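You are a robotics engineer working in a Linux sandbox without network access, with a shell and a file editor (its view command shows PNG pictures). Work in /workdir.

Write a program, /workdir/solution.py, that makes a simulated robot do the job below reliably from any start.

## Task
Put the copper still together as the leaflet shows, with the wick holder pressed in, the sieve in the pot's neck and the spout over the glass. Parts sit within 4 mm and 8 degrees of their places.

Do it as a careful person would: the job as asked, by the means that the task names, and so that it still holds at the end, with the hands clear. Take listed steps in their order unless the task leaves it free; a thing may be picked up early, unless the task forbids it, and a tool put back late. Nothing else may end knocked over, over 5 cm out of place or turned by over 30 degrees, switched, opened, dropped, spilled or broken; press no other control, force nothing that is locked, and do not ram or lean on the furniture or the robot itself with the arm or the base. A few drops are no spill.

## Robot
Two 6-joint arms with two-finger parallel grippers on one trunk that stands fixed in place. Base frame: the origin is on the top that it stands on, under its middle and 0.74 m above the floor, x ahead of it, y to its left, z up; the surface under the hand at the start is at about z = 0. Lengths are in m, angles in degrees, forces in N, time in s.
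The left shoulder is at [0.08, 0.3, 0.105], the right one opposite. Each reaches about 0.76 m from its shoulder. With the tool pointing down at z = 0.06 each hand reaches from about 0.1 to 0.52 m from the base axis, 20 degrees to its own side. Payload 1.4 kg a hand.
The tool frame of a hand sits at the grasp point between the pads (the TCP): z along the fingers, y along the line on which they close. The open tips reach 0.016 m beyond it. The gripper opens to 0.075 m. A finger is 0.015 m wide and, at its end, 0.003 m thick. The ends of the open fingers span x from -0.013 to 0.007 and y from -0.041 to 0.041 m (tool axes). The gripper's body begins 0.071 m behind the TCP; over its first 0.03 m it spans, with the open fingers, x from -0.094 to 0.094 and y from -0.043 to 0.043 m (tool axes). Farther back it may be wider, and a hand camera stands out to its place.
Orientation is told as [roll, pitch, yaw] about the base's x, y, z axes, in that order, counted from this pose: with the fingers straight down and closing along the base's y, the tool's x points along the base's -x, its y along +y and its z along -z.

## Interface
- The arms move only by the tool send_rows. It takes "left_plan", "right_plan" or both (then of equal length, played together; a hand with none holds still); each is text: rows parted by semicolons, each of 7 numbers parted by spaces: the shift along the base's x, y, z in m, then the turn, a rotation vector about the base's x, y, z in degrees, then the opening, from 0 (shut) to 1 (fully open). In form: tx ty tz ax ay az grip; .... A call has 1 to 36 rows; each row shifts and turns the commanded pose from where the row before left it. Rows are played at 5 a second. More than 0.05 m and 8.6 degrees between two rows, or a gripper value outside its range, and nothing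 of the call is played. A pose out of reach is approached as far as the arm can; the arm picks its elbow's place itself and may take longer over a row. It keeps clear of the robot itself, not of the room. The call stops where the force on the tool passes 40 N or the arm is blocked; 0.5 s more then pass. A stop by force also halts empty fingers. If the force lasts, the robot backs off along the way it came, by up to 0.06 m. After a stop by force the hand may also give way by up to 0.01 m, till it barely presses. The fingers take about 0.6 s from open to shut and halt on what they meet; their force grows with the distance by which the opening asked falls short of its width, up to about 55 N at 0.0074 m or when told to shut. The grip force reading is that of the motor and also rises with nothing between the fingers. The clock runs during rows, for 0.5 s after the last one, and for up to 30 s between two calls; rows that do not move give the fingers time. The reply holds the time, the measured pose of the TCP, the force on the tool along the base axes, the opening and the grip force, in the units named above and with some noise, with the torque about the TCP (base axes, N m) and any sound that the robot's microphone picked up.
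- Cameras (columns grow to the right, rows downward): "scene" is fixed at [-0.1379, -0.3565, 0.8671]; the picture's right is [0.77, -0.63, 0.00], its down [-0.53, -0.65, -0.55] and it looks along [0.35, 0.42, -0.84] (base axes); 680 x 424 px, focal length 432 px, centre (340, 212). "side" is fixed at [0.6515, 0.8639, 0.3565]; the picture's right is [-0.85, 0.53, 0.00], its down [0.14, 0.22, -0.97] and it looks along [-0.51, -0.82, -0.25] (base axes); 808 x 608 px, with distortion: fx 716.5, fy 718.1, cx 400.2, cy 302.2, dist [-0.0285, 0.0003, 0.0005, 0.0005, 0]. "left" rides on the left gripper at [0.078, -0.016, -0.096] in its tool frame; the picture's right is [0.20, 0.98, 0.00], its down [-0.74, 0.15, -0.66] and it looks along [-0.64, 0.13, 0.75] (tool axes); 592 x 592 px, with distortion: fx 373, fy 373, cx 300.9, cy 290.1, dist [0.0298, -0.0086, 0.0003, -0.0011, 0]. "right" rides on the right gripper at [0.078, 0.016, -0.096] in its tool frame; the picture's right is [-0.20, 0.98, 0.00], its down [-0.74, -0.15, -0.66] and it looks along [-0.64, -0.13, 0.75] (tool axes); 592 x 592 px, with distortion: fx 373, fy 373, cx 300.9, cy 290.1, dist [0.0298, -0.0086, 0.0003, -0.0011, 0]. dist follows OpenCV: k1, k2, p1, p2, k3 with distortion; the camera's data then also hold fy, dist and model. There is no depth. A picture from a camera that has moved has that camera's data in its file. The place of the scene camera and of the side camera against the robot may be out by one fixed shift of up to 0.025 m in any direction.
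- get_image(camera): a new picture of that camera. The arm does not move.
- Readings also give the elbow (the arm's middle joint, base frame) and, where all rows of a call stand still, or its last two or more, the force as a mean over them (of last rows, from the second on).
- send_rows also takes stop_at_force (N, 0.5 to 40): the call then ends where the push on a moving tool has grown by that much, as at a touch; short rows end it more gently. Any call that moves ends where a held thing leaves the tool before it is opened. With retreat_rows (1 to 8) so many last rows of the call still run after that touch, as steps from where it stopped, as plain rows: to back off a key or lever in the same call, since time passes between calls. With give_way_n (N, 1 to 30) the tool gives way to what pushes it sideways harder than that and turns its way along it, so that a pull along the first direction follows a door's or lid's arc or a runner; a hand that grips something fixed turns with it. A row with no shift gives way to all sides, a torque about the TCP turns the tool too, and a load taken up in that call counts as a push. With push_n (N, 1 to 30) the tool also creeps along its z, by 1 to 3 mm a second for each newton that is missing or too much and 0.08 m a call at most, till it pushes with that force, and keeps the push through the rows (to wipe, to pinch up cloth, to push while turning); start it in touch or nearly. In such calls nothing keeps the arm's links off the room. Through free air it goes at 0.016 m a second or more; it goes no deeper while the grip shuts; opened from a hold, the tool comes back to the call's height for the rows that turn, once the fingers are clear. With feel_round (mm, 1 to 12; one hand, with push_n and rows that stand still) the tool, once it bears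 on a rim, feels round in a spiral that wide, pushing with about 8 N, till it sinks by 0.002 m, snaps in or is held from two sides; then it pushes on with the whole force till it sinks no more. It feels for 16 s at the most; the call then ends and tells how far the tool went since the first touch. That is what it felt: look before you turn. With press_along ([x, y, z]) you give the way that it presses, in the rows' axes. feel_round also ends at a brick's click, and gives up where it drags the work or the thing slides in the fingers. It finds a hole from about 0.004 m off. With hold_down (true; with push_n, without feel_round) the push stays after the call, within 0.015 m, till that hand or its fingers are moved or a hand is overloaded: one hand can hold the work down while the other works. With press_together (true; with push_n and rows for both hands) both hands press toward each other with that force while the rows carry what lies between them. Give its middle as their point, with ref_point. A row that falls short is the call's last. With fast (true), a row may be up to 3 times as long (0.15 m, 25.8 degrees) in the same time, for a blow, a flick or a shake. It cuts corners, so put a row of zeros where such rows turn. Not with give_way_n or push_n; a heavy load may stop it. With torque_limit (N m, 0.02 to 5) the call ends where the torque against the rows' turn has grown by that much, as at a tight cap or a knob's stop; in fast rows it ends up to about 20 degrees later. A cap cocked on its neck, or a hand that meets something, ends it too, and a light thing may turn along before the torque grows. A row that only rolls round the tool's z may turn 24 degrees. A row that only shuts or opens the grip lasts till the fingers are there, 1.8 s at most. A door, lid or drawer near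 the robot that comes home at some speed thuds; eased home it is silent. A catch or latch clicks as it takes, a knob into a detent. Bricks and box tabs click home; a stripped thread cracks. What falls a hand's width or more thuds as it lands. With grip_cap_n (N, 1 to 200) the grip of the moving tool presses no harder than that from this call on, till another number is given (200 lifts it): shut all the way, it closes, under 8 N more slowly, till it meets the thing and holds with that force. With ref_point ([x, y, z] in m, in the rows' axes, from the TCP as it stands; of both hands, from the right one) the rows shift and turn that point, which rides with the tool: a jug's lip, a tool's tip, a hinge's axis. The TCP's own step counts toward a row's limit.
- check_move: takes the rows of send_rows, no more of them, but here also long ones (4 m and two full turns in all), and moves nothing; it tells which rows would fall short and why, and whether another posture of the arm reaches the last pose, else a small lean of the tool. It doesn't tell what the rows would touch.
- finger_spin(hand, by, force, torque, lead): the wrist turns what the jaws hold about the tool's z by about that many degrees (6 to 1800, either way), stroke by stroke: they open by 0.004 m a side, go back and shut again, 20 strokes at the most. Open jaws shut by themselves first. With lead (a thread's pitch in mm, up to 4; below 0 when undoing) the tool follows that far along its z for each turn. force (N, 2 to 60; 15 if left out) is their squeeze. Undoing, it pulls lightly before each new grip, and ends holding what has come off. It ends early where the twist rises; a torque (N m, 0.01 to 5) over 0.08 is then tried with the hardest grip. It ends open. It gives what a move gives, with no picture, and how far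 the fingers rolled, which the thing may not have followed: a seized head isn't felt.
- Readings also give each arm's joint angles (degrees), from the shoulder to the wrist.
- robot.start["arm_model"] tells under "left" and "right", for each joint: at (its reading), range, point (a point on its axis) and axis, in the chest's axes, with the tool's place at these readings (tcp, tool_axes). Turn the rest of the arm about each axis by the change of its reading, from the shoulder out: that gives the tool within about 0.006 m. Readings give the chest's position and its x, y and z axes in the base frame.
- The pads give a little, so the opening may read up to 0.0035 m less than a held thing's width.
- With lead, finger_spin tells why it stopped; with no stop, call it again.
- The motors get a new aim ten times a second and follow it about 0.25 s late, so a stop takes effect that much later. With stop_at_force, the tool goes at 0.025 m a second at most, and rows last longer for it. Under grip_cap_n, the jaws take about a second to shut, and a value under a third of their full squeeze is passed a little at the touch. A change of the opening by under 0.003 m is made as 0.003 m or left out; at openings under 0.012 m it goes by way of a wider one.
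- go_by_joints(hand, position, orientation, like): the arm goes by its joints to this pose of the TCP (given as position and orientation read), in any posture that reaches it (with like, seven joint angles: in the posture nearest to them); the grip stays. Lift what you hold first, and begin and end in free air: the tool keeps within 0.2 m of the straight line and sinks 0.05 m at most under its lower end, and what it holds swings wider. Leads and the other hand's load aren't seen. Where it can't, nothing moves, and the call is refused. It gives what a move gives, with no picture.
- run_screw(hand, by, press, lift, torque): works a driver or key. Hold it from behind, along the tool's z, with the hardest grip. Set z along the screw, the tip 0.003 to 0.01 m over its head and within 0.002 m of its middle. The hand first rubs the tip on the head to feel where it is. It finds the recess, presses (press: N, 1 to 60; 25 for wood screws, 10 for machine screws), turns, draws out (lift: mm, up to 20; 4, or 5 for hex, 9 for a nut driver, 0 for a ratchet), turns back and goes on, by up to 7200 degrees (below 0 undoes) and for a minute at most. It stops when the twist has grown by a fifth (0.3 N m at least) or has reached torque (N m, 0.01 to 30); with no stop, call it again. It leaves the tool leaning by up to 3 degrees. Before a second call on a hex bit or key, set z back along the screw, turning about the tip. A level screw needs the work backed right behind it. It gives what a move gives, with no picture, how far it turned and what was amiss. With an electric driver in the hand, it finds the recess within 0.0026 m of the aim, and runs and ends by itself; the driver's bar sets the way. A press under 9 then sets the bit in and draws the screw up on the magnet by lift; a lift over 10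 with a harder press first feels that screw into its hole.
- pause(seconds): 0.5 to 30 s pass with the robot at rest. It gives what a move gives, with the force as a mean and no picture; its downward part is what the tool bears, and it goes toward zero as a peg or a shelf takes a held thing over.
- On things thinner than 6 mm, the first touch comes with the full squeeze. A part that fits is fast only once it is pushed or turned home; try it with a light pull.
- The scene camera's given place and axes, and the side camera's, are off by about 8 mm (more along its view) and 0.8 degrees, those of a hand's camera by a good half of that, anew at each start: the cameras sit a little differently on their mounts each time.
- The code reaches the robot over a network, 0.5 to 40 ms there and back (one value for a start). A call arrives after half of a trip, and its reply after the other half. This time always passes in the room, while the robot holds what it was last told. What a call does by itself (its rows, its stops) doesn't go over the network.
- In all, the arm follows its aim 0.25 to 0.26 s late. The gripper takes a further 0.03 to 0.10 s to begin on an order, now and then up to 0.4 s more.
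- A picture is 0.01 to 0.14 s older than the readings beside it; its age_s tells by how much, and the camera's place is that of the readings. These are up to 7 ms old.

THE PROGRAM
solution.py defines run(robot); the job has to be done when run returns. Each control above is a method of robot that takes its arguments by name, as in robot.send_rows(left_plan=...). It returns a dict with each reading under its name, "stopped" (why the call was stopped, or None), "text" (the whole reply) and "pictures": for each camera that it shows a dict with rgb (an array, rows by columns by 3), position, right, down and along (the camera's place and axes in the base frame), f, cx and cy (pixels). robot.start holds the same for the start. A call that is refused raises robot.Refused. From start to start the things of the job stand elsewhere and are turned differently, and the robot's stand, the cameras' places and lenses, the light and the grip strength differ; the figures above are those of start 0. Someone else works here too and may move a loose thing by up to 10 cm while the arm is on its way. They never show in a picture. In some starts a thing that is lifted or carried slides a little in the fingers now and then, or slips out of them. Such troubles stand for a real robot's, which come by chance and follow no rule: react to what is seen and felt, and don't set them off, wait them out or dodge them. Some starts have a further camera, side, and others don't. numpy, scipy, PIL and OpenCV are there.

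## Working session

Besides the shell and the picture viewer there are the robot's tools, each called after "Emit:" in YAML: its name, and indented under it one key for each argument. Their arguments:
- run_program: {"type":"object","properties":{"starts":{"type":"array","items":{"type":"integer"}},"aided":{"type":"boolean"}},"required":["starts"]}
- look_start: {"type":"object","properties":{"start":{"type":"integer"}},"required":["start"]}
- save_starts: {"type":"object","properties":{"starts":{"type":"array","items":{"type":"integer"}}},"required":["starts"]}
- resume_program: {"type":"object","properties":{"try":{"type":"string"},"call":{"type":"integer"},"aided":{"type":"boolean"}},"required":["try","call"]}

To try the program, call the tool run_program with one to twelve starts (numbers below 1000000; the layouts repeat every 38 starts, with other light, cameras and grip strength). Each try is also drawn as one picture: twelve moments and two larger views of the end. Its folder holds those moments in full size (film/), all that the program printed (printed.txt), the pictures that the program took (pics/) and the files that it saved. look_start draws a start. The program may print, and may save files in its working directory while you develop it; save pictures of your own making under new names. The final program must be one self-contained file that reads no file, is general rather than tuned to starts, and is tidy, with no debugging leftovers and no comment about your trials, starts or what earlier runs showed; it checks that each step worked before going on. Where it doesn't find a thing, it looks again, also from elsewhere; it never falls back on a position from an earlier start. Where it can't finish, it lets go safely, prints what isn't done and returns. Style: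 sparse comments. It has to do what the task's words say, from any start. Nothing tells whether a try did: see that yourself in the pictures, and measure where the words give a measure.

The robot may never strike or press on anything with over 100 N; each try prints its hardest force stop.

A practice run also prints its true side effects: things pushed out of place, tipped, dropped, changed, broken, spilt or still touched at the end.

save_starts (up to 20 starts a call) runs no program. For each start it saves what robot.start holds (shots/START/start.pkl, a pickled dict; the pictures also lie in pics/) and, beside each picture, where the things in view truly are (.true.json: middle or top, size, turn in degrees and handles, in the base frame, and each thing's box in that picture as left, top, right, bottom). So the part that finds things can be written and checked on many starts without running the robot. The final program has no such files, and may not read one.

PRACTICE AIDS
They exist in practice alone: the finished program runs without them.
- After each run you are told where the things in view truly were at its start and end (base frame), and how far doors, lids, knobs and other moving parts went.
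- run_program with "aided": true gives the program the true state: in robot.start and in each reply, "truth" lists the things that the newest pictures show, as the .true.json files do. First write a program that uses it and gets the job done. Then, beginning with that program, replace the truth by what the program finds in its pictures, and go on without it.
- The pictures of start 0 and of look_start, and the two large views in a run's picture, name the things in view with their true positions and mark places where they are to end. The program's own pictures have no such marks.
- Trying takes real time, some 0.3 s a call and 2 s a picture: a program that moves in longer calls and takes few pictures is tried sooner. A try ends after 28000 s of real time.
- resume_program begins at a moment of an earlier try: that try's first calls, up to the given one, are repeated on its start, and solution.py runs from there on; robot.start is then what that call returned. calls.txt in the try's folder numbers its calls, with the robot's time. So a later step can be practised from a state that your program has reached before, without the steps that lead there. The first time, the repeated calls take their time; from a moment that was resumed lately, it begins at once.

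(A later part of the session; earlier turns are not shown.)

```bash
cd /workdir; cat src/f_net.py; sed -n 1,330p src/g_sight.py
```

```text
from e_motion import *


# ---------------------------------------------------------------- telling the parts in a picture

def fold(x):
    h, w, c = x.shape
    return x.reshape(h // 2, 2, w // 2, 2, c).swapaxes(1, 2).reshape(h // 2, w // 2, 4 * c)


def unfold(x):
    h, w, c = x.shape
    return x.reshape(h, w, 2, 2, c // 4).swapaxes(1, 2).reshape(2 * h, 2 * w, c // 4)


def double(x):
    return x.repeat(2, 0).repeat(2, 1)


def relu(x):
    return np.maximum(x, 0)


def convolve(x, weights):
    """A 1 x 1 or 3 x 3 convolution; the last row of the weights is the bias."""
    h, w, c = x.shape
    if len(weights) == c + 1:
        return (x.reshape(-1, c) @ weights[:-1] + weights[-1]).reshape(h, w, -1)
    flat, size = np.pad(x, ((1, 2), (1, 1), (0, 0))).reshape(-1, c), h * (w + 2)
    flat = np.concatenate([flat[k:len(flat) - 2 + k] for k in range(3)], 1)
    y = sum(flat[k * (w + 2):][:size] @ weights[3 * c * k:3 * c * (k + 1)] for k in range(3))
    return y.reshape(h, w + 2, -1)[:, :w] + weights[-1]


def segment(rgb, layers):
    """A small U-Net: the chance of each label, at half the picture's size."""
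    layers = iter(layers)

    def conv(x):
        return convolve(x, next(layers))

    h, w = rgb.shape[:2]
    x = np.pad(rgb, ((0, -h % 32), (0, -w % 32), (0, 0)), 'edge').astype(np.float32) / 64 - 2
    skips = [relu(conv(fold(x)))]
    for blocks in (1, 2, 1, 2):
        x = relu(conv(fold(skips[-1])))
        for _ in range(blocks):
            x = x + relu(conv(x))
        skips.append(x)
    for skip in skips[3:0:-1]:
        x = relu(double(conv(x)) + skip)
        x = x + relu(conv(x))
    x = conv(relu(unfold(conv(x)) + conv(skips[0])))[:h // 2, :w // 2]
    x = np.exp(x - x.max(-1, keepdims=True))
    return x / x.sum(-1, keepdims=True)


@cache
def layers():
    import os, pickle
    return pickle.load(open(os.environ.get('NET', '/workdir/data/w.pkl'), 'rb'))
from f_net import *


# ---------------------------------------------------------------- fitting the models to a picture

ROWS = 448
NUMBER = {name: k for k, name in enumerate(SHAPES)}
OWNED = (OWNER[:, None] == np.arange(len(SHAPES))).astype(np.float32)
TURNS = {'board': 36, 'trivet': 24, 'pail': 18, 'pipe': 24}
TILTS = {'burner': (0, 90, 137, 180), 'wick': (90, 0, 62, 137), 'trivet': (0, 68, 180), 'pot': (0, 80, 118, 180),
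         'sieve': (0, 113), 'column': (0, 90, 180), 'dome': (0, 80, 116), 'glass': (0, 90, 180), 'pail': (0, 90, 180),
         'coil': (90,), 'pipe': (0, 90), 'thermometer': (0, 57, 90, 180)}
ROLLS = {'trivet': (-30,), 'pail': (60, 120, 180, 240, 300), 'pipe': (90, -90)}
SPOUT, STAND = LABELS.index('pail spout'), [LABELS.index('board rim'), LABELS.index('board stand')]
STANDING = np.array([0.02, 0.02, 0.1 * MM, 0.002, 0.002, 0.2])
LYING = np.array([0.02, 0.02, 2 * MM, 0.2, 0.2, 0.2])
ANYHOW = np.array([0.02, 0.02, 0.02, 0.3, 0.3, 0.3])
IN_HAND = np.r_[[1.5 * MM] * 3, [2 * DEG] * 3]
Outline = namedtuple('Outline', 'body points along channels')
Match = namedtuple('Match', 'score worst area shown spout', defaults=(0, 0, 0, 0, 0))
Find = namedtuple('Find', 'match pose doubt')
Probes = namedtuple('Probes', 'chance rays shares openness depth')


def sample(im, p, *channel):
    """Bilinear values of a picture at the points p (column, row)."""
    x, y = np.clip(p[..., 0], 0, im.shape[1] - 1.001), np.clip(p[..., 1], 0, im.shape[0] - 1.001)
    i, j = y.astype(int), x.astype(int)
    u, v = x - j, y - i
    return ((im[(i, j, *channel)] * (1 - u) + im[(i, j + 1, *channel)] * u) * (1 - v)
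            + (im[(i + 1, j, *channel)] * (1 - u) + im[(i + 1, j + 1, *channel)] * u) * v)


def edgels(rgb):
    """Sub-pixel edge points: place, normal and contrast."""
    im = cv2.GaussianBlur(np.sqrt(rgb.astype(np.float32) / 255), (0, 0), 0.9)
    im = im @ np.array([[0.4, 1.3, 0.6], [0.5, -1.3, 0.6], [0.2, 0, -1.2]], np.float32)
    gx, gy = cv2.Scharr(im, -1, 1, 0, scale=1 / 32), cv2.Scharr(im, -1, 0, 1, scale=1 / 32)
    xx, yy, xy = ((a * b) @ np.ones(3, np.float32) for a, b in ((gx, gx), (gy, gy), (gx, gy)))
    size = np.sqrt((xx + yy + np.hypot(xx - yy, 2 * xy)) / 2)
    size[:4], size[-4:], size[:, :4], size[:, -4:] = 0, 0, 0, 0
    floor = max(0.005, 2.2 * float(np.median(size[::3, ::3])))
    y, x = np.nonzero(size > floor)
    angle = np.arctan2(2 * xy[y, x], xx[y, x] - yy[y, x]) / 2
    n, p, mid = np.c_[np.cos(angle), np.sin(angle)], np.c_[x, y].astype(np.float32), size[y, x]
    step = n / abs(n).max(1, keepdims=True)
    a, b = sample(size, p - step), sample(size, p + step)
    ok = (mid > a) & (mid >= b) & (np.minimum(a, b) > 0)
    a, b, mid = np.log(a[ok]), np.log(b[ok]), np.log(mid[ok])
    return p[ok] + step[ok] * (0.5 * (a - b) / (a + b - 2 * mid - 1e-9))[:, None], n[ok], np.exp(mid) / floor


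def doubled(n):
    return np.c_[n[:, 0] ** 2 - n[:, 1] ** 2, 2 * n[:, 0] * n[:, 1]]


def twists(frames):
    """Motions (shift at the origin, turn) per unit of each error, from frames at no error and at 1e-6 of each."""
    step = offset(frames[:1], frames[1:]) / 1e-6
    return np.c_[step[:, :3] + np.cross(frames[0, :3, 3], step[:, 3:]), step[:, 3:]].T


def attitudes(name, tilts):
    return [spin(1, angle * DEG) @ spin(2, roll * DEG) for angle in tilts
            for roll in (ROLLS.get(name, (0,)) if angle % 180 else (0,))]


def bulk(name):
    """The middle and the radius of what the thing is recognised by."""
    return (np.array([0.13, 0, 0.055]), 0.05) if name == 'board' else (SHAPES[name].centre, SHAPES[name].radius)


def lowest(name, T):
    balls = SHAPES[name].balls
    return (apply(T, balls[:, :3])[..., 2] - balls[:, 3]).min(-1)


class Sight:
    """A picture from a hand camera, and the means to bring the world into line with it."""

    def __init__(self, world, arm, shot, seated=()):
        self.world, self.arm, self.rng = world, arm, np.random.default_rng(0)
        self.focal, self.middle = shot['f'], np.array([shot['cx'], shot['cy']])
        K = np.array([[shot['f'], 0, shot['cx']], [0, shot.get('fy', shot['f']), shot['cy']], [0, 0, 1]])
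        ideal = np.array([[shot['f'], 0, shot['cx']], [0, shot['f'], shot['cy']], [0, 0, 1]])
        self.size = np.array([shot['rgb'].shape[1], ROWS])
        maps = cv2.initUndistortRectifyMap(K, np.array(shot.get('dist', [0.0] * 5)), None, ideal, self.size, cv2.CV_32F)
        self.rgb = cv2.remap(shot['rgb'], *maps, cv2.INTER_LINEAR, borderMode=cv2.BORDER_REPLICATE)
        self.aim()
        chance = segment(self.rgb, layers()) * self.expected(seated)[..., OWNER]
        chance /= chance.sum(-1, keepdims=True)
        self.labels = chance.argmax(-1)
        self.chance = np.dstack([chance, chance @ OWNED, 0 * chance[..., 0]])
        self.edges = edgels(self.rgb)

    def expected(self, seated):
        """How likely each thing is at each of the net's pixels: a well known part hardly shows up elsewhere."""
        world, odds = self.world, np.ones((len(SHAPES) + 1, *self.size[::-1] // 2), np.float32)
        for name in PARTS:
            if world.proof.get(name, 0) > 0.55 and not world.holder(name):
                odds[NUMBER[name]] = 0.01 if name in seated else 0.15
                if self.in_view(name):
                    pixels = self.project(apply(world.where(name), SHAPES[name].balls[:, :3]))
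                    hull = cv2.convexHull((pixels / 2).astype(np.int32))
                    cv2.fillConvexPoly(odds[NUMBER[name]], hull, 1)
                    cv2.polylines(odds[NUMBER[name]], [hull], True, 1, int(min(20 + 3 * self.doubt(name), 200)))
        return odds.transpose(1, 2, 0)

    def aim(self):
        self.tool = self.arm.tool()
        self.camera = self.tool @ self.arm.lens()
        self.eye = self.camera[:3, 3]

    def rays(self, pixels):
        return unit(np.c_[(pixels - self.middle) / self.focal, np.ones(len(pixels))]) @ self.camera[:3, :3].T

    def project(self, points):
        v = (points - self.eye) @ self.camera[:3, :3]
        return v[:, :2] / np.maximum(v[:, 2:], 0.01) * self.focal + self.middle

    def inside(self, pixels):
        return ((pixels > 4) & (pixels < self.size - 5)).all(1)

    def frame(self, body):
        return self.world.where(body) if body in SHAPES else fingers(self.tool, self.arm.gap)[body]

    def outlines(self, bodies):
        """The visible edge points of things (by name) and fingers (0, 1), and the net's channels on either side."""
        parts = []
        for k, body in enumerate(bodies):
            T = self.frame(body)
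            eye = apply(inv(T), self.eye)
            for solid in SHAPES.get(body, FINGER).solids[:None if body in SHAPES else 2]:
                spacing = max(norm(solid.centre - eye) - 0.7 * solid.radius, 0.08) * 3 / self.focal
                points, along, out = solid.edges(eye, spacing)
                parts.append(np.c_[apply(T, points), along @ T[:3, :3].T, out @ T[:3, :3].T, np.full(len(points), k)])
        if not parts:
            return []
        parts = np.concatenate(parts)
        parts = parts[self.inside(self.project(parts[:, :3])) & (parts[:, 2] > -MM)]
        to = parts[:, :3] + 0.06 * MM * parts[:, 6:9] - self.eye
        parts = parts[(self.world.cast(self.eye, unit(to))[0] > norm(to) - 0.2 * MM)
                      & ~self.world.behind_robot(self.arm, self.eye, unit(to), norm(to))]
        pixels, normals = self.place(parts[:, :3], parts[:, 3:6])
        sides = self.world.cast(self.eye, self.rays(np.r_[pixels - 1.2 * normals, pixels + 1.2 * normals]))[1].reshape(2, -1).T
        found = []
        for k, body in enumerate(bodies):
            mine, back = parts[:, 9] == k, inv(self.frame(body))
            if body in SHAPES:
                own, whole = OWNER[sides[mine]] == NUMBER[body], len(LABELS) + NUMBER[body]
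            else:
                own, whole = sides[mine] == 1, 1
            channels = np.where(own.all(1, keepdims=True), sides[mine], np.where(own, whole, -1))
            if mine.sum() > 5:
                found.append(Outline(body, apply(back, parts[mine, :3]), parts[mine, 3:6] @ back[:3, :3].T, channels))
        return found

    def place(self, points, along):
        pixels = self.project(points)
        return pixels, unit(self.project(points + 1e-5 * along) - pixels)[:, ::-1] * [-1, 1]

    def to_labels(self, pixels, normals, channels, reach):
        """How far along each normal the net's labels change as the model's do, and how clearly."""
        steps = np.arange(-8, 9) * reach / 6
        p = (pixels[:, None] + steps[:, None] * normals[:, None] - 0.5) / 2
        f = sample(self.chance, p, channels[:, :1]) - sample(self.chance, p, channels[:, 1:])
        fall, at = np.maximum(f[:, :-1] - f[:, 1:], 0), (steps[1:] + steps[:-1]) / 2
        smooth = fall[:, :-2] + 1.5 * fall[:, 1:-1] + fall[:, 2:]
        peak = 1 + (smooth * np.exp(-(at[1:-1] / reach) ** 2)).argmax(1)
        fall *= abs(np.arange(16) - peak[:, None]) <= max(1, 16 / reach)
        height = fall.sum(1)
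        return fall @ at / (height + 1e-9), np.minimum(height, 1) ** 2

    def to_edges(self, pixels, normals, sigma):
        """The same for the edges in the picture, each of which goes to its nearest model point."""
        p, n, contrast = self.edges
        scale = 2 * (sigma + 1)
        far, to = cKDTree(np.c_[pixels, scale * doubled(normals)]).query(
            np.c_[p, scale * doubled(n)], distance_upper_bound=2.5 * sigma + 2)
        ok = np.isfinite(far)
        to = to[ok]
        miss = dot(p[ok] - pixels[to], normals[to])
        weight = np.minimum(contrast[ok] / 4, 1) * np.exp(-0.5 * (miss / sigma) ** 2 - (1 - dot(n[ok], normals[to]) ** 2) / 0.05)
        total = np.bincount(to, weight, len(pixels))
        return np.bincount(to, weight * miss, len(pixels)) / (total + 1e-9), np.minimum(total / 3, 1)

    def motions(self, bodies):
        """For each body, how it moves against the camera with each number of the world's state."""
        world, found, tools = self.world, {}, {}
        for arm in {self.arm, *filter(None, map(world.holder, bodies))}:
            errors = arm.error + 1e-6 * np.eye(25, 24, -1)
            frames, tools[arm] = arm.tool(error=errors), np.zeros((6, len(world.cov)))
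            tools[arm][:, world.slots[arm.hand]] = twists(frames)
            if arm is self.arm:
                camera = np.zeros((6, len(world.cov)))
                camera[:, world.slots[arm.hand]] = twists(frames @ arm.lens(errors))
        for body in bodies:
            arm = world.holder(body) if body in SHAPES else self.arm
            found[body] = (tools[arm] if arm else 0) - camera
            if body in SHAPES:
                frames = nudge(world.poses[body], 1e-6 * np.eye(7, 6, -1))
                found[body][:, world.slots[body]] = twists(arm.tool() @ frames if arm else frames)
        return found

    def rates(self, points, normals):
        """How far each point's image moves along its normal with each component of a motion."""
        v = (points - self.eye) @ self.camera[:3, :3]
        g = self.focal / v[:, 2:] * np.c_[normals, -dot(normals, v[:, :2]) / v[:, 2]] @ self.camera[:3, :3].T
        return np.c_[g, np.cross(points, g)]

    def doubt(self, name):
        """The standard deviation of the thing's place in the picture, in pixels."""
        rows = self.rates(np.tile(self.world.centre(name), (2, 1)), np.eye(2)) @ self.motions([name])[name]
        return np.sqrt(np.trace(rows @ self.world.cov @ rows.T))

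    def misfit(self, middle):
        """The covariance of the false motion that faults of a model make up, chiefly along the line of sight."""
        shifts = np.c_[np.r_[MISFIT[1] * np.eye(3), [MISFIT[2] * (middle - self.eye)]], np.zeros((4, 3))]
        modes = np.r_[shifts, MISFIT[3] * np.c_[np.cross(middle, np.eye(3)), np.eye(3)]]
        return modes.T @ modes

    def fit(self, bodies, rounds, cov, before=None):
        """Moves the world's state to suit the picture. A round is a reach for the labels and a sigma for the edges."""
        world = self.world
        before, x = before or (world.state(), np.zeros(len(cov)))
        motions, H = self.motions(bodies), 0 * cov
        for reach, sigma in rounds:
            outlines = self.outlines(bodies)
            for _ in range(3 if outlines else 0):
                frames = [self.frame(o.body) for o in outlines]
                points = np.concatenate([apply(T, o.points) for T, o in zip(frames, outlines)])
                pixels, normals = self.place(points, np.concatenate([o.along @ T[:3, :3].T for T, o in zip(frames, outlines)]))
                channels = np.concatenate([o.channels for o in outlines])
                weight, pull = np.zeros((2, len(points)))
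                some = channels[:, 0] != channels[:, 1]
                miss, clear = self.to_labels(pixels[some], normals[some], channels[some], reach)
                weight[some] = clear / (1 + (miss / (0.6 * reach - 1.3)) ** 2) ** 2 * min(0.1, 0.5 / reach) * LABEL_TRUST
                pull[some] = weight[some] * miss
                if sigma:
                    miss, clear = self.to_edges(pixels, normals, sigma)
                    weight, pull = weight + 0.18 * clear / sigma ** 2, pull + 0.18 * clear / sigma ** 2 * miss
                near = 1 / (1 + (MISFIT[0] * self.focal / norm(points - self.eye)) ** 2)
                rates, H, g, first = self.rates(points, normals), 0 * cov, 0 * x, 0
                for o in outlines:
                    rows = slice(first, first := first + len(o.points))
                    share = {0: 0.3, 1: 0.3, 'leaflet': 0.3, 'board': 2}.get(o.body, 1) / (1 + len(o.points) / 300) * near[rows]
                    h = rates[rows].T * share * weight[rows] @ rates[rows]
                    cap = motions[o.body].T @ np.linalg.inv(np.eye(6) + h @ self.misfit(points[rows].mean(0)) * (sigma > 0))
                    H, g = H + cap @ h @ motions[o.body], g + cap @ (share * pull[rows] @ rates[rows])
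                x = np.linalg.solve(np.eye(len(x)) + cov @ H, cov @ (g + H @ x))
                world.restore(before, x)
                self.aim()
        return (before, x), H

    # ------------------------------------------------------------ how well a pose suits the picture

    def probes(self, name, low, high):
        """Some of the net's pixels in a window, and how far each is open to the thing."""
        pad = 0.2 * (high - low).max() + 6
        (left, top), (right, bottom) = np.clip([low - pad, high + pad], 0, self.size - 1).astype(int) // 2
        labels = self.labels[top:bottom + 1, left:right + 1]
        strata = np.where(OWNER[labels] == NUMBER[name], labels, 0)
        cells, shares = [], []
        for stratum in np.unique(strata):
            every = np.argwhere(strata == stratum)
            cells.append(every[self.rng.permutation(len(every))[:120 if stratum else 450]] + [top, left])
            shares.append(np.full(len(cells[-1]), 4 * len(every) / len(cells[-1])))
        cells, shares = np.concatenate(cells), np.concatenate(shares)
        rays, chance = self.rays(2 * cells[:, ::-1] + 0.5), self.chance[cells[:, 0], cells[:, 1]]
        depth = self.world.cast(self.eye, rays, [name])[0]
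        unknown = [len(LABELS) + NUMBER[other] for other in SHAPES if other not in self.world.poses and other != name]
        hidden = np.maximum(chance[:, [1, *unknown]].sum(1), self.world.behind_robot(self.arm, self.eye, rays, np.minimum(depth, 0.6)))
        openness = 1 - 0.9 * hidden * (1 - chance[:, len(LABELS) + NUMBER[name]])
        return Probes(chance, rays, shares * openness, openness, depth)

    def match(self, name, T, probes):
        """The overlap of the thing at T with the net's labels, and the way from its middle to theirs."""
        chance, rays, shares, openness, depth = probes
        t, kind = SHAPES[name].cast(T, self.eye, rays)
        kinds = np.flatnonzero(OWNER == NUMBER[name])
        drawn = (kind[:, None] == kinds) & (t < depth + 2 * MM)[:, None]
        drawn, seen = np.c_[drawn, drawn.any(1)], chance[:, [*kinds, len(LABELS) + NUMBER[name]]]
        both, either = shares @ (drawn * seen), shares @ np.maximum(drawn, seen) + 1e-6
        weights = np.sqrt(either) * np.r_[np.ones(len(kinds)), len(kinds)]
        middles = [unit((shares * mask[:, -1]) @ rays) for mask in (drawn, seen)]
        score, area = weights @ (both / either) / weights.sum(), shares @ drawn[:, -1]
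        shown, spout = area / (shares / openness @ np.isfinite(t) + 1), (both * both / either)[:-1] @ (kinds == SPOUT)
        return Match(score, ((both + 25) / (either + 25)).min(), area, shown, spout), middles

    def extent(self, name, T):
        balls = SHAPES[name].balls[:, :3]
        pixels = self.project(apply(T, balls))
        return pixels.min(0), pixels.max(0), self.inside(pixels).mean()

    def check(self, name):
        T = self.world.where(name)
        low, high, inside = self.extent(name, T)
        if (high < 0).any() or (low > self.size).any() or (apply(T, SHAPES[name].centre) - self.eye) @ self.camera[:3, 2] < 0.02:
            return Match(worst=1)
        match = self.match(name, T, self.probes(name, low, high))[0]
        return match._replace(shown=match.shown * inside)

    def level(self, rays, height):
        return self.eye + rays * np.minimum((height - self.eye[2]) / np.minimum(rays[..., 2:], -1e-3), 2)

    def blob(self, name):
        """The pixels of the largest patch that the net takes for the thing, or for the board's stand."""
        mask = (self.chance[..., STAND if name == 'board' else [len(LABELS) + NUMBER[name]]].sum(-1) > 0.5).astype(np.uint8)
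        if name not in self.world.last_seen:
            spots = self.level(self.rays(2.0 * np.c_[columns, rows]), bulk(name)[0][2])
            mask[rows, columns] = self.world.on_table(spots, 0.3 if name in FIXTURES else 0.1)
        if mask.sum() < 14:
            return None
        patches = cv2.connectedComponents(cv2.dilate(mask, np.ones((3 + int(mask.sum() ** 0.5 / 2),) * 2, np.uint8)))[1] * mask
        pixels = 2 * np.argwhere(patches == 1 + np.bincount(patches.ravel())[1:].argmax())[:, ::-1] + 0.5
        return pixels if len(pixels) >= 14 else None

    def guesses(self, name, tilts, floor, pixels, probes):
        """Poses under the patch, best first: at rest on a floor of that height, or else as far off as its size tells."""
        sight, found = self.rays(pixels.mean(0)[None])[0], []
        area = probes.shares @ probes.chance[:, len(LABELS) + NUMBER[name]]
        for R in attitudes(name, tilts):
            count = TURNS.get(name, 1) if abs(R[2, 2]) > 0.999 else 16
            yaws = np.arange(count) * 2 * np.pi / count / (3 if name == 'trivet' and count > 16 else 1)
            for yaw in heading(self.world.where('board')) + np.array([-0.15, 0, 0.15]) if name == 'leaflet' else yaws:
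                T = spin(2, yaw) @ R
                T = shift(UP * ((floor or 0) - lowest(name, T))) @ T
                centre = apply(T, bulk(name)[0])
                T = shift((self.level(sight, centre[2]) - centre) * [1, 1, 0]) @ T
```

```bash
cd /workdir; sed -n 330,500p src/g_sight.py; cat src/h_plan.py
```

```text
                T = shift((self.level(sight, centre[2]) - centre) * [1, 1, 0]) @ T
                for _ in range({'board': 0, 'leaflet': 5}.get(name, 2)):
                    match, (drawn, seen) = self.match(name, T, probes)
                    if match.area > 0 and floor is None:
                        T = shift(norm(apply(T, bulk(name)[0]) - self.eye) * (seen * np.sqrt(match.area / area) - drawn)) @ T
                    elif match.area > 0:
                        T = shift((self.level(seen, centre[2]) - self.level(drawn, centre[2])) * [1, 1, 0]) @ T
                found.append((self.match(name, T, probes)[0].score, T))
        found = [T for _, T in sorted(found, key=lambda pair: -pair[0]) if norm(T[:3, 3] - self.eye) < 0.8]
        if name == 'coil':
            return [T @ spin(2, turn) for T in found[:2] for turn in np.arange(3) * 2 * np.pi / 3]
        return found[:3]

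    def polish(self, name, T, doubt, probes):
        """Fits the thing alone, from T on."""
        world, before = self.world, self.world.state()
        doubts = np.zeros(len(world.cov))
        world.poses[name], doubts[world.slots[name]] = T, doubt
        low, high, _ = self.extent(name, world.where(name))
        self.fit([name], [(np.clip((high - low).max() / 6, 6, 30), 0), (6, 0)], np.diag(doubts ** 2))
        found = Find(self.match(name, world.where(name), probes)[0], world.poses[name], doubt)
        world.restore(before)
        return found

    def locate(self, name, pixels):
        """The pose that suits the patch best. Unlikely ones have to suit it clearly better."""
        window = (0 * self.size, self.size) if name in FIXTURES else (pixels.min(0), pixels.max(0))
        probes, best, tilts = self.probes(name, *window), Find(Match(), None, None), TILTS.get(name, (0,))
        if name == 'pipe':
            ways = [((0,), 10.5 * MM, 0), ((90,), 0, 0.03)]
        else:
            ways = [(tilts, 0, 0)] if name in ('wick', 'thermometer') else [(tilts[:1], 0, 0), (tilts[1:], 0, 0.03)]
        if name in self.world.last_seen and name in PARTS:
            ways.append(({*tilts, 0, 30, 60, 150}, None, 0.04))
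        for some, floor, margin in ways:
            if best.match.score > 0.88 - margin:
                break
            found = [self.polish(name, T, ANYHOW if floor is None else rest_doubt(name, T), probes)
                     for T in self.guesses(name, some, floor, pixels, probes)]
            for find in sorted(found, key=lambda find: -find.match.score):
                if find.match.score > best.match.score + margin and lowest(name, find.pose) > -8 * MM:
                    best = find
                    break
        return best

    def regain(self, name):
        """Seeks the load anew between the fingers, in which it may have swung or slid."""
        world, down = self.world, -self.tool[2, :3] * [1, 0, 1]
        probes, pad = self.probes(name, 0 * self.size, self.size), shift(5 * MM * UP)
        starts = [shift(slid * down) @ pad @ spin(1, swung * DEG) @ inv(pad) @ world.poses[name]
                  for swung in range(-90, 91, 15) for slid in (0, 8 * MM, 16 * MM)]
        starts.sort(key=lambda T: -self.match(name, self.tool @ T, probes)[0].score)
        best = max((self.polish(name, T, 5 * IN_HAND * [1, 0.3, 1, 0.5, 1, 0.5], probes) for T in starts[:4]),
                   key=lambda find: find.match.score)
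        return best if best.match.score > max(self.match(name, world.where(name), probes)[0].score + 0.1, 0.6) else None

    # ------------------------------------------------------------ taking the picture in

    def in_view(self, name):
        T, shape = self.world.where(name), SHAPES[name]
        v = apply(inv(self.camera) @ T, shape.centre)
        return norm(v) - shape.radius < 0.65 and v[2] > 0.8 * abs(v[:2]).max() - 1.5 * shape.radius

    def rough(self, names, before):
        """Brings the middles of the things onto those of their patches."""
        world, (state, x) = self.world, before
        doubts = {name: self.doubt(name) for name in names}
        names = [name for name in names if doubts[name] > 3 and name != 'leaflet']
        for _ in range(2 if names else 0):
            motions, H, g = self.motions(names), 0 * world.cov, 0 * x
            for name in names:
                T, gate = world.where(name), min(3 * doubts[name], 70)
                low, high, shown = self.extent(name, T)
                if shown < 0.5:
                    continue
                probes = self.probes(name, low - gate, high + gate)
                match, middles = self.match(name, T, probes)
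                drawn, seen = self.project(self.eye + np.array(middles))
                area = probes.shares @ probes.chance[:, len(LABELS) + NUMBER[name]]
                if match.area > 60 and 0.45 < area / match.area < 2.2 and norm(seen - drawn) < gate + 8:
                    rows = self.rates(np.tile(world.centre(name), (2, 1)), np.eye(2)) @ motions[name]
                    weight = 1 / (2 + np.sqrt(area) * (0.05 + 0.3 * abs(np.log(area / match.area)))) ** 2
                    H, g = H + weight * rows.T @ rows, g + weight * (seen - drawn) @ rows
            x = np.linalg.solve(np.eye(len(x)) + world.cov @ H, world.cov @ (g + H @ x))
            world.restore(state, x)
            self.aim()
        return (state, x), max([doubts[name] for name in names], default=0)

    def better(self, name, old):
        """A pose that suits the picture clearly better than the known one, or None."""
        world, pixels, (centre, radius) = self.world, self.blob(name), bulk(name)
        if pixels is None or (old.score > 0.2 and len(pixels) < 70) or (name == 'leaflet' and 'board' not in world.poses):
            return None
        spot = self.level(self.rays(pixels.mean(0)[None])[0], centre[2])
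        if 0.25 < np.sqrt(4 * len(pixels)) * norm(spot - self.eye) / self.focal / radius < 2.4:
            world.clues[name] = spot
        elif name not in world.last_seen or len(pixels) < 70:
            return None
        if name in PARTS and not self.inside(np.r_[pixels - 1, pixels + 1]).all() and old.score > 0.2:
            return None
        match, T, _ = found = self.locate(name, pixels)
        if match.score < max(0.6, old.score + 0.06) or match.shown < 0.35 or not self.framed(name, T):
            return None
        if name in world.poses and proof(match) < world.proof[name]:
            if proof(match) < 0.5 or (old.shown < 0.5 and norm(apply(T, SHAPES[name].centre) - world.centre(name)) > 0.14):
                return None
        return found

    def framed(self, name, T):
        """Whether the picture holds enough of the thing to tell its pose."""
        if name == 'leaflet':
            corners = SHAPES[name].solids[0].corners
            return self.inside(self.project(apply(T, corners[corners[:, 2] == 0]))).all()
        return self.extent(name, T)[2] > 0.7

    def absorb(self, search=SHAPES):
        """Updates the world from the picture, seeking these things anew if need be. Returns how each thing matches."""
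        world = self.world
        world.loosen(self.arm.hand, ARM_DOUBT * np.repeat([0.01, 0.25], [18, 6]))
        names = [name for name in world.poses if self.in_view(name)]
        hand, before = [] if self.arm.load else [0, 1], (world.state(), np.zeros(len(world.cov)))
        if world.cov.diagonal()[world.slots[self.arm.hand][6]] > (2 * MM) ** 2:
            before, _ = self.fit(hand, [(40, 0), (20, 0), (8, 0)], world.cov, before)
        before, doubt = self.rough(names, before)
        before, _ = self.fit(names + hand, [(30, 0), (16, 0), (7, 0)][-1 - (doubt > 5) - (doubt > 15):], world.cov, before)
        matches, rounds = {name: self.check(name) for name in names}, [(6, 2), (4, 1.2)]
        for name in search:
            old = matches.get(name, Match())
            if world.holder(name):
                found = self.arm.load == name and old.score < 0.5 and self.regain(name)
            else:
                found = (old.score < 0.75 or old.worst < 0.35) and self.better(name, old)
            if found:
                world.put(name, found.pose, found.doubt)
                world.spout_seen &= name != 'pail'
                before[0][1][name], before[1][world.slots[name]] = found.pose, 0
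                matches[name], rounds = self.check(name), [(14, 0), (7, 0), *rounds[-2:]]
        names = [name for name, match in matches.items() if match.score > 0.45]
        _, H = self.fit(names + hand, rounds, world.cov, before)
        cov = np.linalg.solve(np.eye(len(H)) + world.cov @ H, world.cov)
        world.cov = (cov + cov.T) / 2
        for name in names:
            matches[name] = self.check(name)
            world.proof[name] = max(world.proof[name], proof(matches[name]))
            world.spout_seen |= matches[name].spout > 25
            world.loosen(name, [0.08 * MM, 0.08 * MM, 0, 0, 0, 0.0003])
        return matches


def proof(match):
    return match.score * min(1, np.sqrt(match.area / 600), match.shown / 0.7)


def rest_doubt(name, T):
    if name == 'leaflet':
        return np.array([0.03, 0.03, 2 * MM, 0.01, 0.01, 0.2])
    if name == 'pipe' and T[2, 2] > 0.9:
        return np.array([0.02, 0.02, 0.5 * MM, 0.015, 0.015, 0.2])
    return STANDING if abs(T[2, 2]) > 0.999 else LYING


LABEL_TRUST = 1.0
MISFIT = [0.2 * MM, 0.15 * MM, 0.015, 0.1 * DEG]
from g_sight import *


# ---------------------------------------------------------------- where the parts belong

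# What each part sits on, where on it, and how far it is let down into it (mm).
SEATS = {
    'burner': ('board', (0, 0, 20), 7),
    'wick': ('burner', (0, 0, 20.8), 9.2),
    'trivet': ('board', (0, 0, 20), 12),
    'pot': ('trivet', (0, 0, 60.2), 7.7),
    'sieve': ('pot', (0, 0, 71), 18.7),
    'column': ('pot', (0, 0, 78.3), 11.6),
    'dome': ('column', (0, 0, 45), 11.8),
    'glass': ('board', (196, 0, 20), 5),
    'pail': ('board', (130, 0, 70), 14),
    'coil': ('pail', (0, 0, 2.5), 30.5),
    'pipe': ('dome', (0, 0, -19.2), 12),
    'thermometer': ('pipe', (0, 0, 116.5), 16.2),
}
FOLDS = {'trivet': 3, 'pail': 1, 'pipe': 1}
NECK, CUP = 74 * MM * UP, 122 * MM * UP


def seat(world, name):
    base, at, _ = SEATS[name]
    p = apply(world.where(base), np.array(at) * MM)
    if name != 'pipe':
        return shift(p) @ spin(2, heading(world.where('board')))
    neck, cup = apply(world.where('dome'), NECK), apply(world.where('coil'), CUP)
    way = unit((cup - neck) * [1, 1, 0])
    spare = (cup - neck) @ way - 130 * MM
    return shift(np.r_[neck[:2], p[2]] + 0.3 * spare * way) @ spin(2, np.arctan2(way[1], way[0]))


def headroom(name):
    """How far above its seat the part is clear of everything."""
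    return (87.2 if name == 'coil' else SEATS[name][2]) * MM


def turned_like(name, T, model):
    """T turned about its axis to the model's heading, as far as the part's symmetry allows."""
    angle = heading(inv(T) @ model)
    pitch = 2 * np.pi / FOLDS[name] if name in FOLDS else 1e-6
    return T @ spin(2, pitch * np.round(angle / pitch))


def unrolled(name, T):
    if name in FOLDS:
        return T
    return pose((spin(2, np.arctan2(T[1, 2], T[0, 2])) @ spin(1, tilt(T)))[:3, :3], T[:3, 3])


# ---------------------------------------------------------------- grips

Zone = namedtuple('Zone', 'width spots cost frame wall turns', defaults=(0, np.eye(4), 0, (0,)))
Grips = namedtuple('Grips', 'frames widths depths costs grace')
BACK, LIFT = 45 * MM, 25 * MM


def on_arc(index):
    path = SHAPES['pipe'].solids[2].path
    way = path[index + 1] - path[index - 1]
    return shift(path[index]) @ spin(1, np.arctan2(way[0], way[2]))


def askew(name):
    """Zones in which the jaws take a small turned part by two opposite corners."""
    rz = SHAPES[name].solids[0].rz
    rz = np.r_[rz, rz * [-1, 1]]
    for angle in DEG * np.arange(15, 91, 15):
        along = rz @ [np.cos(angle), np.sin(angle)]
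        a, b = rz[along > along.max() - 1e-6].mean(0), rz[along < along.min() + 1e-6].mean(0)
        if np.ptp(along) > 0.88 * norm(a - b):
            yield Zone(np.ptp(along) / MM, [(0, 11.5)], 3, shift([0, *(a + b) / 2]) @ spin(0, angle))


# The jaws close across the z axis of a zone's frame, or across a wall round it.
# A spot is a height along that axis and how far beyond the TCP it is held (mm).
ZONES = {
    'burner': [Zone(47.8, [(14, 8), (15, 11), (17, 11), (10, 3)])],
    'wick': [Zone(22, [(15, 11), (18, 11), (17, 8)]), *askew('wick')],
    'trivet': [Zone(10.2, [(63, 3)], wall=42.8, turns=range(0, 120, 15)),
               Zone(7.2, [(35, 6)], 3, shift([0, 0.043, 0]), turns=range(0, 360, 30)),
               *(Zone(9.8, [(0, 4)], 3, spin(2, a * DEG) @ shift([0.0428, 0, 0.063]) @ spin(0, np.pi / 2), turns=(0, 180))
                 for a in (0, 30, 60))],
    'pot': [Zone(48, [(81, 0), (83, 6), (80, 10)])],
    'sieve': [Zone(12.2, [(29, 4), (30, 9), (32, 11)]), Zone(39.6, [(1.2, 10)], 3)],
    'column': [Zone(47.8, [(42, 0), (44, 7), (30, 0)])],
    'dome': [Zone(19, [(67, 4), (68, 9)]), Zone(58.8, [(29, 2)], 2)],
    'glass': [Zone(39.8, [(27, 0), (29, 6), (20, 3)])],
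    'pail': [Zone(3.9, [(83, 7)], wall=35.5, turns=range(0, 360, 15)), Zone(71, [(62, 5)], 1, turns=range(0, 360, 15))],
    'coil': [Zone(18, [(102.5, 8), (105, 10), (108, 4)]), Zone(50.6, [(62, -3), (62, 6)], 2), Zone(10, [(22, 8)], 4)],
    'pipe': [*(Zone(9.6, [(0, depth)], cost, on_arc(k), turns=range(0, 360, 30))
               for k, cost in ((12, 0.5), (17, 0), (22, 0.2)) for depth in (2, 12.5)),
             Zone(12.2, [(122, 4)], 1.5, turns=range(0, 360, 30))],
    'thermometer': [Zone(29.8, [(24.7, 3), (24.7, 8), (23, 11.5), (21, 12)]), *askew('thermometer')],
}
PAD = np.array([(x, 0, z) for z in np.arange(15.5, -35, -4)
                for x in np.linspace(0.71 * z - 16, 6.5, int(7 - z / 5))]) * MM


@cache
def grips(name):
    """The tool's poses in the part's frame at which the hand fits round it."""
    shape, arm, found = SHAPES[name], Arm('left'), []
    rolls = spin(2, np.arange(6) * np.pi / 3 if name == 'coil' else np.zeros(1))

    def distance(frames, points):
        points = apply(frames, points)
        return np.min([shape.distance(apply(T, points.reshape(-1, 3))) for T in rolls], 0).reshape(points.shape[:2])

    for zone in ZONES[name]:
        leans = np.arange(-180, 180, 15 if name == 'pipe' or zone.cost > 2 else 7.5)
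        height, depth, side, turn, lean = np.array([(*spot, side, turn, lean) for spot in zone.spots for turn in zone.turns
                                                    for side in {zone.wall, -zone.wall} for lean in leans]).T
        frames = (zone.frame @ spin(2, turn * DEG) @ shift(np.c_[0 * side, side, height] * MM) @ spin(1, lean * DEG)
                  @ pose(DOWN) @ shift(np.c_[4 * (side != 0), 0 * side, -depth] * MM))
        width = zone.width * MM
        gap = min(width + (22 if zone.wall else 16) * MM, FULL)
        balls, pads = arm.hand_balls(gap), PAD + [0, width / 2 + (3.5 if zone.wall else 0.8) * MM, 0]
        ok, least = np.ones(len(frames), bool), np.where(balls[:, 3] < 11 * MM, min(4 * MM, (gap - width) / 3), 8 * MM)
        for back in (0, 0.012, 0.025):
            ok[ok] = (distance(frames[ok] @ shift(-back * UP), balls[:, :3]) - balls[:, 3] > least).all(1)
        ok[ok] = distance(frames[ok], np.r_[pads, pads * [1, -1, 1]]).min(1) > 0
        v = apply(inv(frames @ arm.lens()), [[0, 0, 0]])[:, 0]
        unseen = np.clip(abs(v[:, 1] / np.maximum(v[:, 2], MM) + 0.2) - 0.4, 0, 0.6)
        cost = zone.cost + 0.5 * (depth / 11) ** 2 + unseen + (lean / (30 if zone.wall else 150)) ** 2
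        found.append([frames[ok], np.full(ok.sum(), width), depth[ok] * MM, cost[ok], np.zeros(ok.sum())])
    return Grips(*map(np.concatenate, zip(*found)))


# ---------------------------------------------------------------- plans

Move = namedtuple('Move', 'name arm width gap depth take leave lay_by')
Care = namedtuple('Care', 'play clearance room')
EASY, TIGHT = Care(14 * MM, 4 * MM, 3 * DEG), Care(8 * MM, 2 * MM, 2 * DEG)
LAYS = {name: [spin(1, angle * DEG) for angle in {'wick': (0, 90), 'coil': (90,), 'thermometer': (57, 90, 100)}.get(name, (0,))]
        for name in PARTS}
LAYS['pipe'] = [spin(0, np.pi / 2), spin(0, -np.pi / 2)]
UNDERSIDE = np.r_[LINK_BALLS[3], CAMERA_BALLS, FINGER_BALLS[[0, 1, -6]]]


def opening(width, care):
    return min(max(width, 10 * MM) + care.play, FULL)


def stations(arm, tools, lift):
    """The postures at the part, drawn back from it, and raised."""
    return arm.solve(np.array([tools, tools @ shift(-BACK * UP), shift(lift * UP) @ tools]))


class Place:
    """A pose of a part, and what it costs each arm to hold it there with each grip and turn."""

    def __init__(self, world, name, T, lift, choice, care, without=()):
        self.world, self.lift, self.choice, self.care, self.without = world, lift, choice, care, [name, *without]
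        count = FOLDS.get(name, 24 if abs(T[2, 2]) > 0.99 else 48)
        self.turned, self.centre = T @ spin(2, np.arange(count) * 2 * np.pi / count), apply(T, SHAPES[name].centre)
        self.cost, self.checked = np.full((2, len(choice.frames), count), np.inf, np.float32), [False, False]
        rows = np.einsum('tj,gjk->gtk', self.turned[:, 2], choice.frames)
        low = rows[..., :3] @ UNDERSIDE[:, :3].T + rows[..., 3:] - UNDERSIDE[:, 3]
        low[..., -3:] -= abs(rows[..., 1:2]) * choice.widths[:, None, None] / 2
        grip, turn = np.nonzero(low.min(-1) > -3 * MM * choice.grace[:, None])
        tools = self.turned[turn] @ choice.frames[grip]
        for k, arm in enumerate(world.arms.values()):
            reach = norm(tools[:, :2, 3] - foot(arm.hand)[:2])
            near = np.flatnonzero(reach < 0.76)
            near = near[room(arm.solve(tools[near])) > 0]
            spare = room(stations(arm, tools[near], lift)).min(0)
            cost = 2 * np.maximum(1 - spare / (15 * DEG), 0) ** 2 + (reach[near] / 0.5) ** 2
            self.cost[k, grip[near], turn[near]] = np.where(spare > care.room * (1 - choice.grace[grip[near]]), cost, np.inf)
        self.best = self.cost.min(2)
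        points = apply(shift(LIFT / 2 * UP) @ T, SHAPES[name].balls[:, :3])
        if (world.gaps(points, SHAPES[name].balls[:, 3], [*self.without, *FIXTURES, *earlier(name)]) < -MM).any():
            self.best, self.checked = self.best + np.inf, [True, True]

    def check(self, k):
        """Adds the cost of coming close to other things."""
        arm = list(self.world.arms.values())[k]
        for width in np.unique(self.choice.widths):
            grip, turn = np.nonzero(np.isfinite(self.cost[k]) & (self.choice.widths == width)[:, None])
            at, back, raised = stations(arm, self.turned[turn] @ self.choice.frames[grip], self.lift)
            spare, least = np.full(len(at), FAR), self.care.clearance - 6 * MM * self.choice.grace[grip]
            for q in (at, back, (at + back) / 2, raised):
                for some in np.array_split(np.flatnonzero(spare > least), len(at) // 300 + 1):
                    if len(some):
                        spare[some] = np.minimum(spare[some], self.world.clearance(
                            arm, q[some], opening(width, self.care), self.without, alone=True, tips=2.5))
            self.cost[k, grip, turn] += np.where(spare > least, 3 * np.maximum(1 - spare / 0.022, 0) ** 2, np.inf)
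        self.best, self.checked[k] = self.cost.min(2), True

    def tool(self, k, grip):
        return self.turned[self.cost[k, grip].argmin()] @ self.choice.frames[grip]


def earlier(name):
    return PARTS[:PARTS.index(name)]


def lay_bys(world, name, count, avoid):
    """Poses on free parts of the table, clear of some points, in which the part can be put down."""
    grid = apply(world.where('board'), np.mgrid[-0.48:0.6:0.015, -0.27:0.33:0.015, 0.005:0.006].reshape(3, -1).T)
    taken = np.min([world.gaps(grid + z * UP, 0, [name], table=False) for z in (0, 0.025, 0.055)], 0) < 8 * MM
    taken |= ~world.on_table(grid, -0.03)
    cells, shape = grid[~taken, :2], SHAPES[name]
    reach = np.sort([norm(cells - foot(hand)[:2]) for hand in SIDE], 0)
    free = np.min([cKDTree(grid[taken, :2]).query(cells)[0], reach[0] - 0.11, norm(cells) - 0.08], 0)
    worth = 10 * np.minimum(free, 0.11) - 4 * abs(reach[0] - 0.35) - 3 * np.maximum(reach[1] - 0.45, 0)
    size = max(norm(apply(R, shape.balls[:, :3] - shape.centre)[:, :2]).max() for R in LAYS[name])
    worth[(free < size + 0.01) | (reach[0] < 0.17)] = -np.inf
    for point in avoid:
        worth[norm(cells - point[:2]) < size + 0.13] = -np.inf
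    found = []
    for _ in range(count):
        if worth.max() == -np.inf:
            break
        cell = cells[worth.argmax()]
        worth[norm(cells - cell) < 0.28 / np.sqrt(count)] = -np.inf
        for R in LAYS[name]:
            for yaw in np.arange(0, 360 / FOLDS.get(name, 1), 30 if name in FOLDS or abs(R[2, 2]) < 0.999 else 360):
                T = spin(2, yaw * DEG) @ R
                found.append(shift([*cell - apply(T, shape.centre)[:2], -lowest(name, T)]) @ T)
    return found


def cheapest(places, goals, in_hand, price):
    """The cheapest moves to one of the first places, each as (from, arm, grip, to), and their cost."""
    costs, legs, source, best = np.array([place.best for place in places]), [], None, ([], np.inf)
    for _ in range(4):
        down = (in_hand + costs).reshape(len(places), -1)
        legs.append((down.argmin(1), source))
        if down[:goals].min() < best[1]:
            moves, to = [], down[:goals].min(1).argmin()
            for how, origin in legs[::-1]:
                k, grip = divmod(how[to], costs.shape[2])
                moves.insert(0, (None if origin is None else origin[k, grip], k, grip, to))
                to = moves[0][0]
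            best = moves, down[:goals].min()
        up = down.min(1)[:, None, None] + costs + price
        up[:goals] = np.inf
        source, in_hand = up.argmin(0), up.min(0)
    return best


def plan(world, name, care, shunned=(), without=(), avoid=()):
    """The first move on the part's way to its seat, or else to a place clear of the points to avoid, and the whole cost."""
    arms, holder, choice = list(world.arms.values()), world.holder(name), grips(name)
    price, start, found = choice.costs + 4, None, (None, np.inf)
    for tried in shunned:
        price = price + 4 * (norm(offset(choice.frames, tried)[:, 3:]) < 20 * DEG)
    if holder:
        choice = Grips(*(np.r_[a, [b]] for a, b in zip(choice, (inv(world.poses[name]), holder.gap + MM, 0, 0, 1))))
        price = np.r_[price, np.inf]
    else:
        start = Place(world, name, unrolled(name, world.where(name)), LIFT, choice, care, without)
        for k in (0, 1):
            start.checked[k] or start.check(k)
        if start.best.min() == np.inf:
            return found
    in_hand = np.full((2, len(price)), np.inf) if holder else start.best + price
    if holder:
        in_hand[arms.index(holder), -1] = 6
    places = [] if len(avoid) else [Place(world, name, seat(world, name), headroom(name) + 0.015, choice, care, without)]
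    for count, enough in ((0, 12), (6, 19), (24, np.inf)):
        places += [Place(world, name, T, LIFT, choice, care, without) for T in lay_bys(world, name, count, avoid)]
        while places:
            moves, cost = cheapest(places, len(places) if len(avoid) else 1, in_hand, price)
            open_points = [(places[j], k) for i, k, _, to in moves for j in (i, to) if j is not None and not places[j].checked[k]]
            if moves and not open_points:
                _, k, grip, to = moves[0]
                found = Move(name, arms[k], choice.widths[grip], opening(choice.widths[grip], care), choice.depths[grip],
                             start and start.tool(k, grip), places[to].tool(k, grip), to > 0 or len(avoid) > 0), cost
            if not open_points:
                break
            open_points[0][0].check(open_points[0][1])
        if found[1] < enough:
            break
    return found


def next_move(world, name, shunned, stow):
    """The next move for the sake of this part: with it, or with another that is in the way. To stow is to put a load down."""
    loads = [arm.load for arm in world.arms.values() if arm.load]
    points = world.where('board')[None, :3, 3] if name in loads else np.array([world.centre(name), seat(world, name)[:3, 3]])

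    def attempt(part, without=(), aside=False):
        for care in (EASY, TIGHT):
            if move := plan(world, part, care, shunned[part], without, points if aside or part != name else ())[0]:
                return move

    for aside in (stow, not stow) if loads else (stow,):
        if move := attempt(loads[0] if loads else name, aside=aside):
            return move
    loose = [part for part in PARTS[PARTS.index(name) + 1:] if part in world.poses and not loads]
    nearness = {part: norm(apply(world.where(part), SHAPES[part].balls[:, :3])[:, None, :2] - points[:, :2]).min() for part in loose}
    loose = [part for part in sorted(loose, key=nearness.get) if nearness[part] < 0.16]
    for count in range(1, len(loose) + 1):
        if attempt(name, loose[:count]):
            for part in loose[count - 1::-1]:
                if move := attempt(part):
                    return move
    raise Trouble(f'no way to bring the {name} to its place')


COLLAR, PROUD, STRADDLE, PUSH = 20.8 * MM, 12 * MM, 10 * MM, 32


def plan_press(world, name):
    """The arm, and the tool's pose from the top of the part, for a push with the fingertips."""
    yaw, lean = DEG * np.mgrid[0:360:15, -40:31:10].reshape(2, -1)
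    frames = spin(2, yaw) @ spin(1, lean) @ pose(DOWN) @ shift(np.c_[5 * np.sign(lean), 0 * lean, 0 * lean - 15.5] * MM)
    tools, options = shift(apply(world.where(name), [0, 0, COLLAR])) @ frames, []
    for arm in world.arms.values():
        q = arm.solve(shift(np.array([-0.05, 0, BACK])[:, None, None] * UP) @ tools)
        spare = np.min([world.clearance(arm, some, STRADDLE, [name], alone=True) for some in q[1:]], 0)
        cost = (lean / 0.5) ** 2 + norm(tools[:, :2, 3] - foot(arm.hand)[:2]) - np.minimum(room(q).min(0), 0.2) * 5
        cost[(room(q).min(0) < 2 * DEG) | (spare < 4 * MM)] = np.inf
        options.append((cost.min(), arm, frames[cost.argmin()]))
    cost, arm, frame = min(options, key=lambda option: option[0])
    if cost == np.inf:
        raise Trouble(f'no way to press the {name}')
    return arm, frame
```

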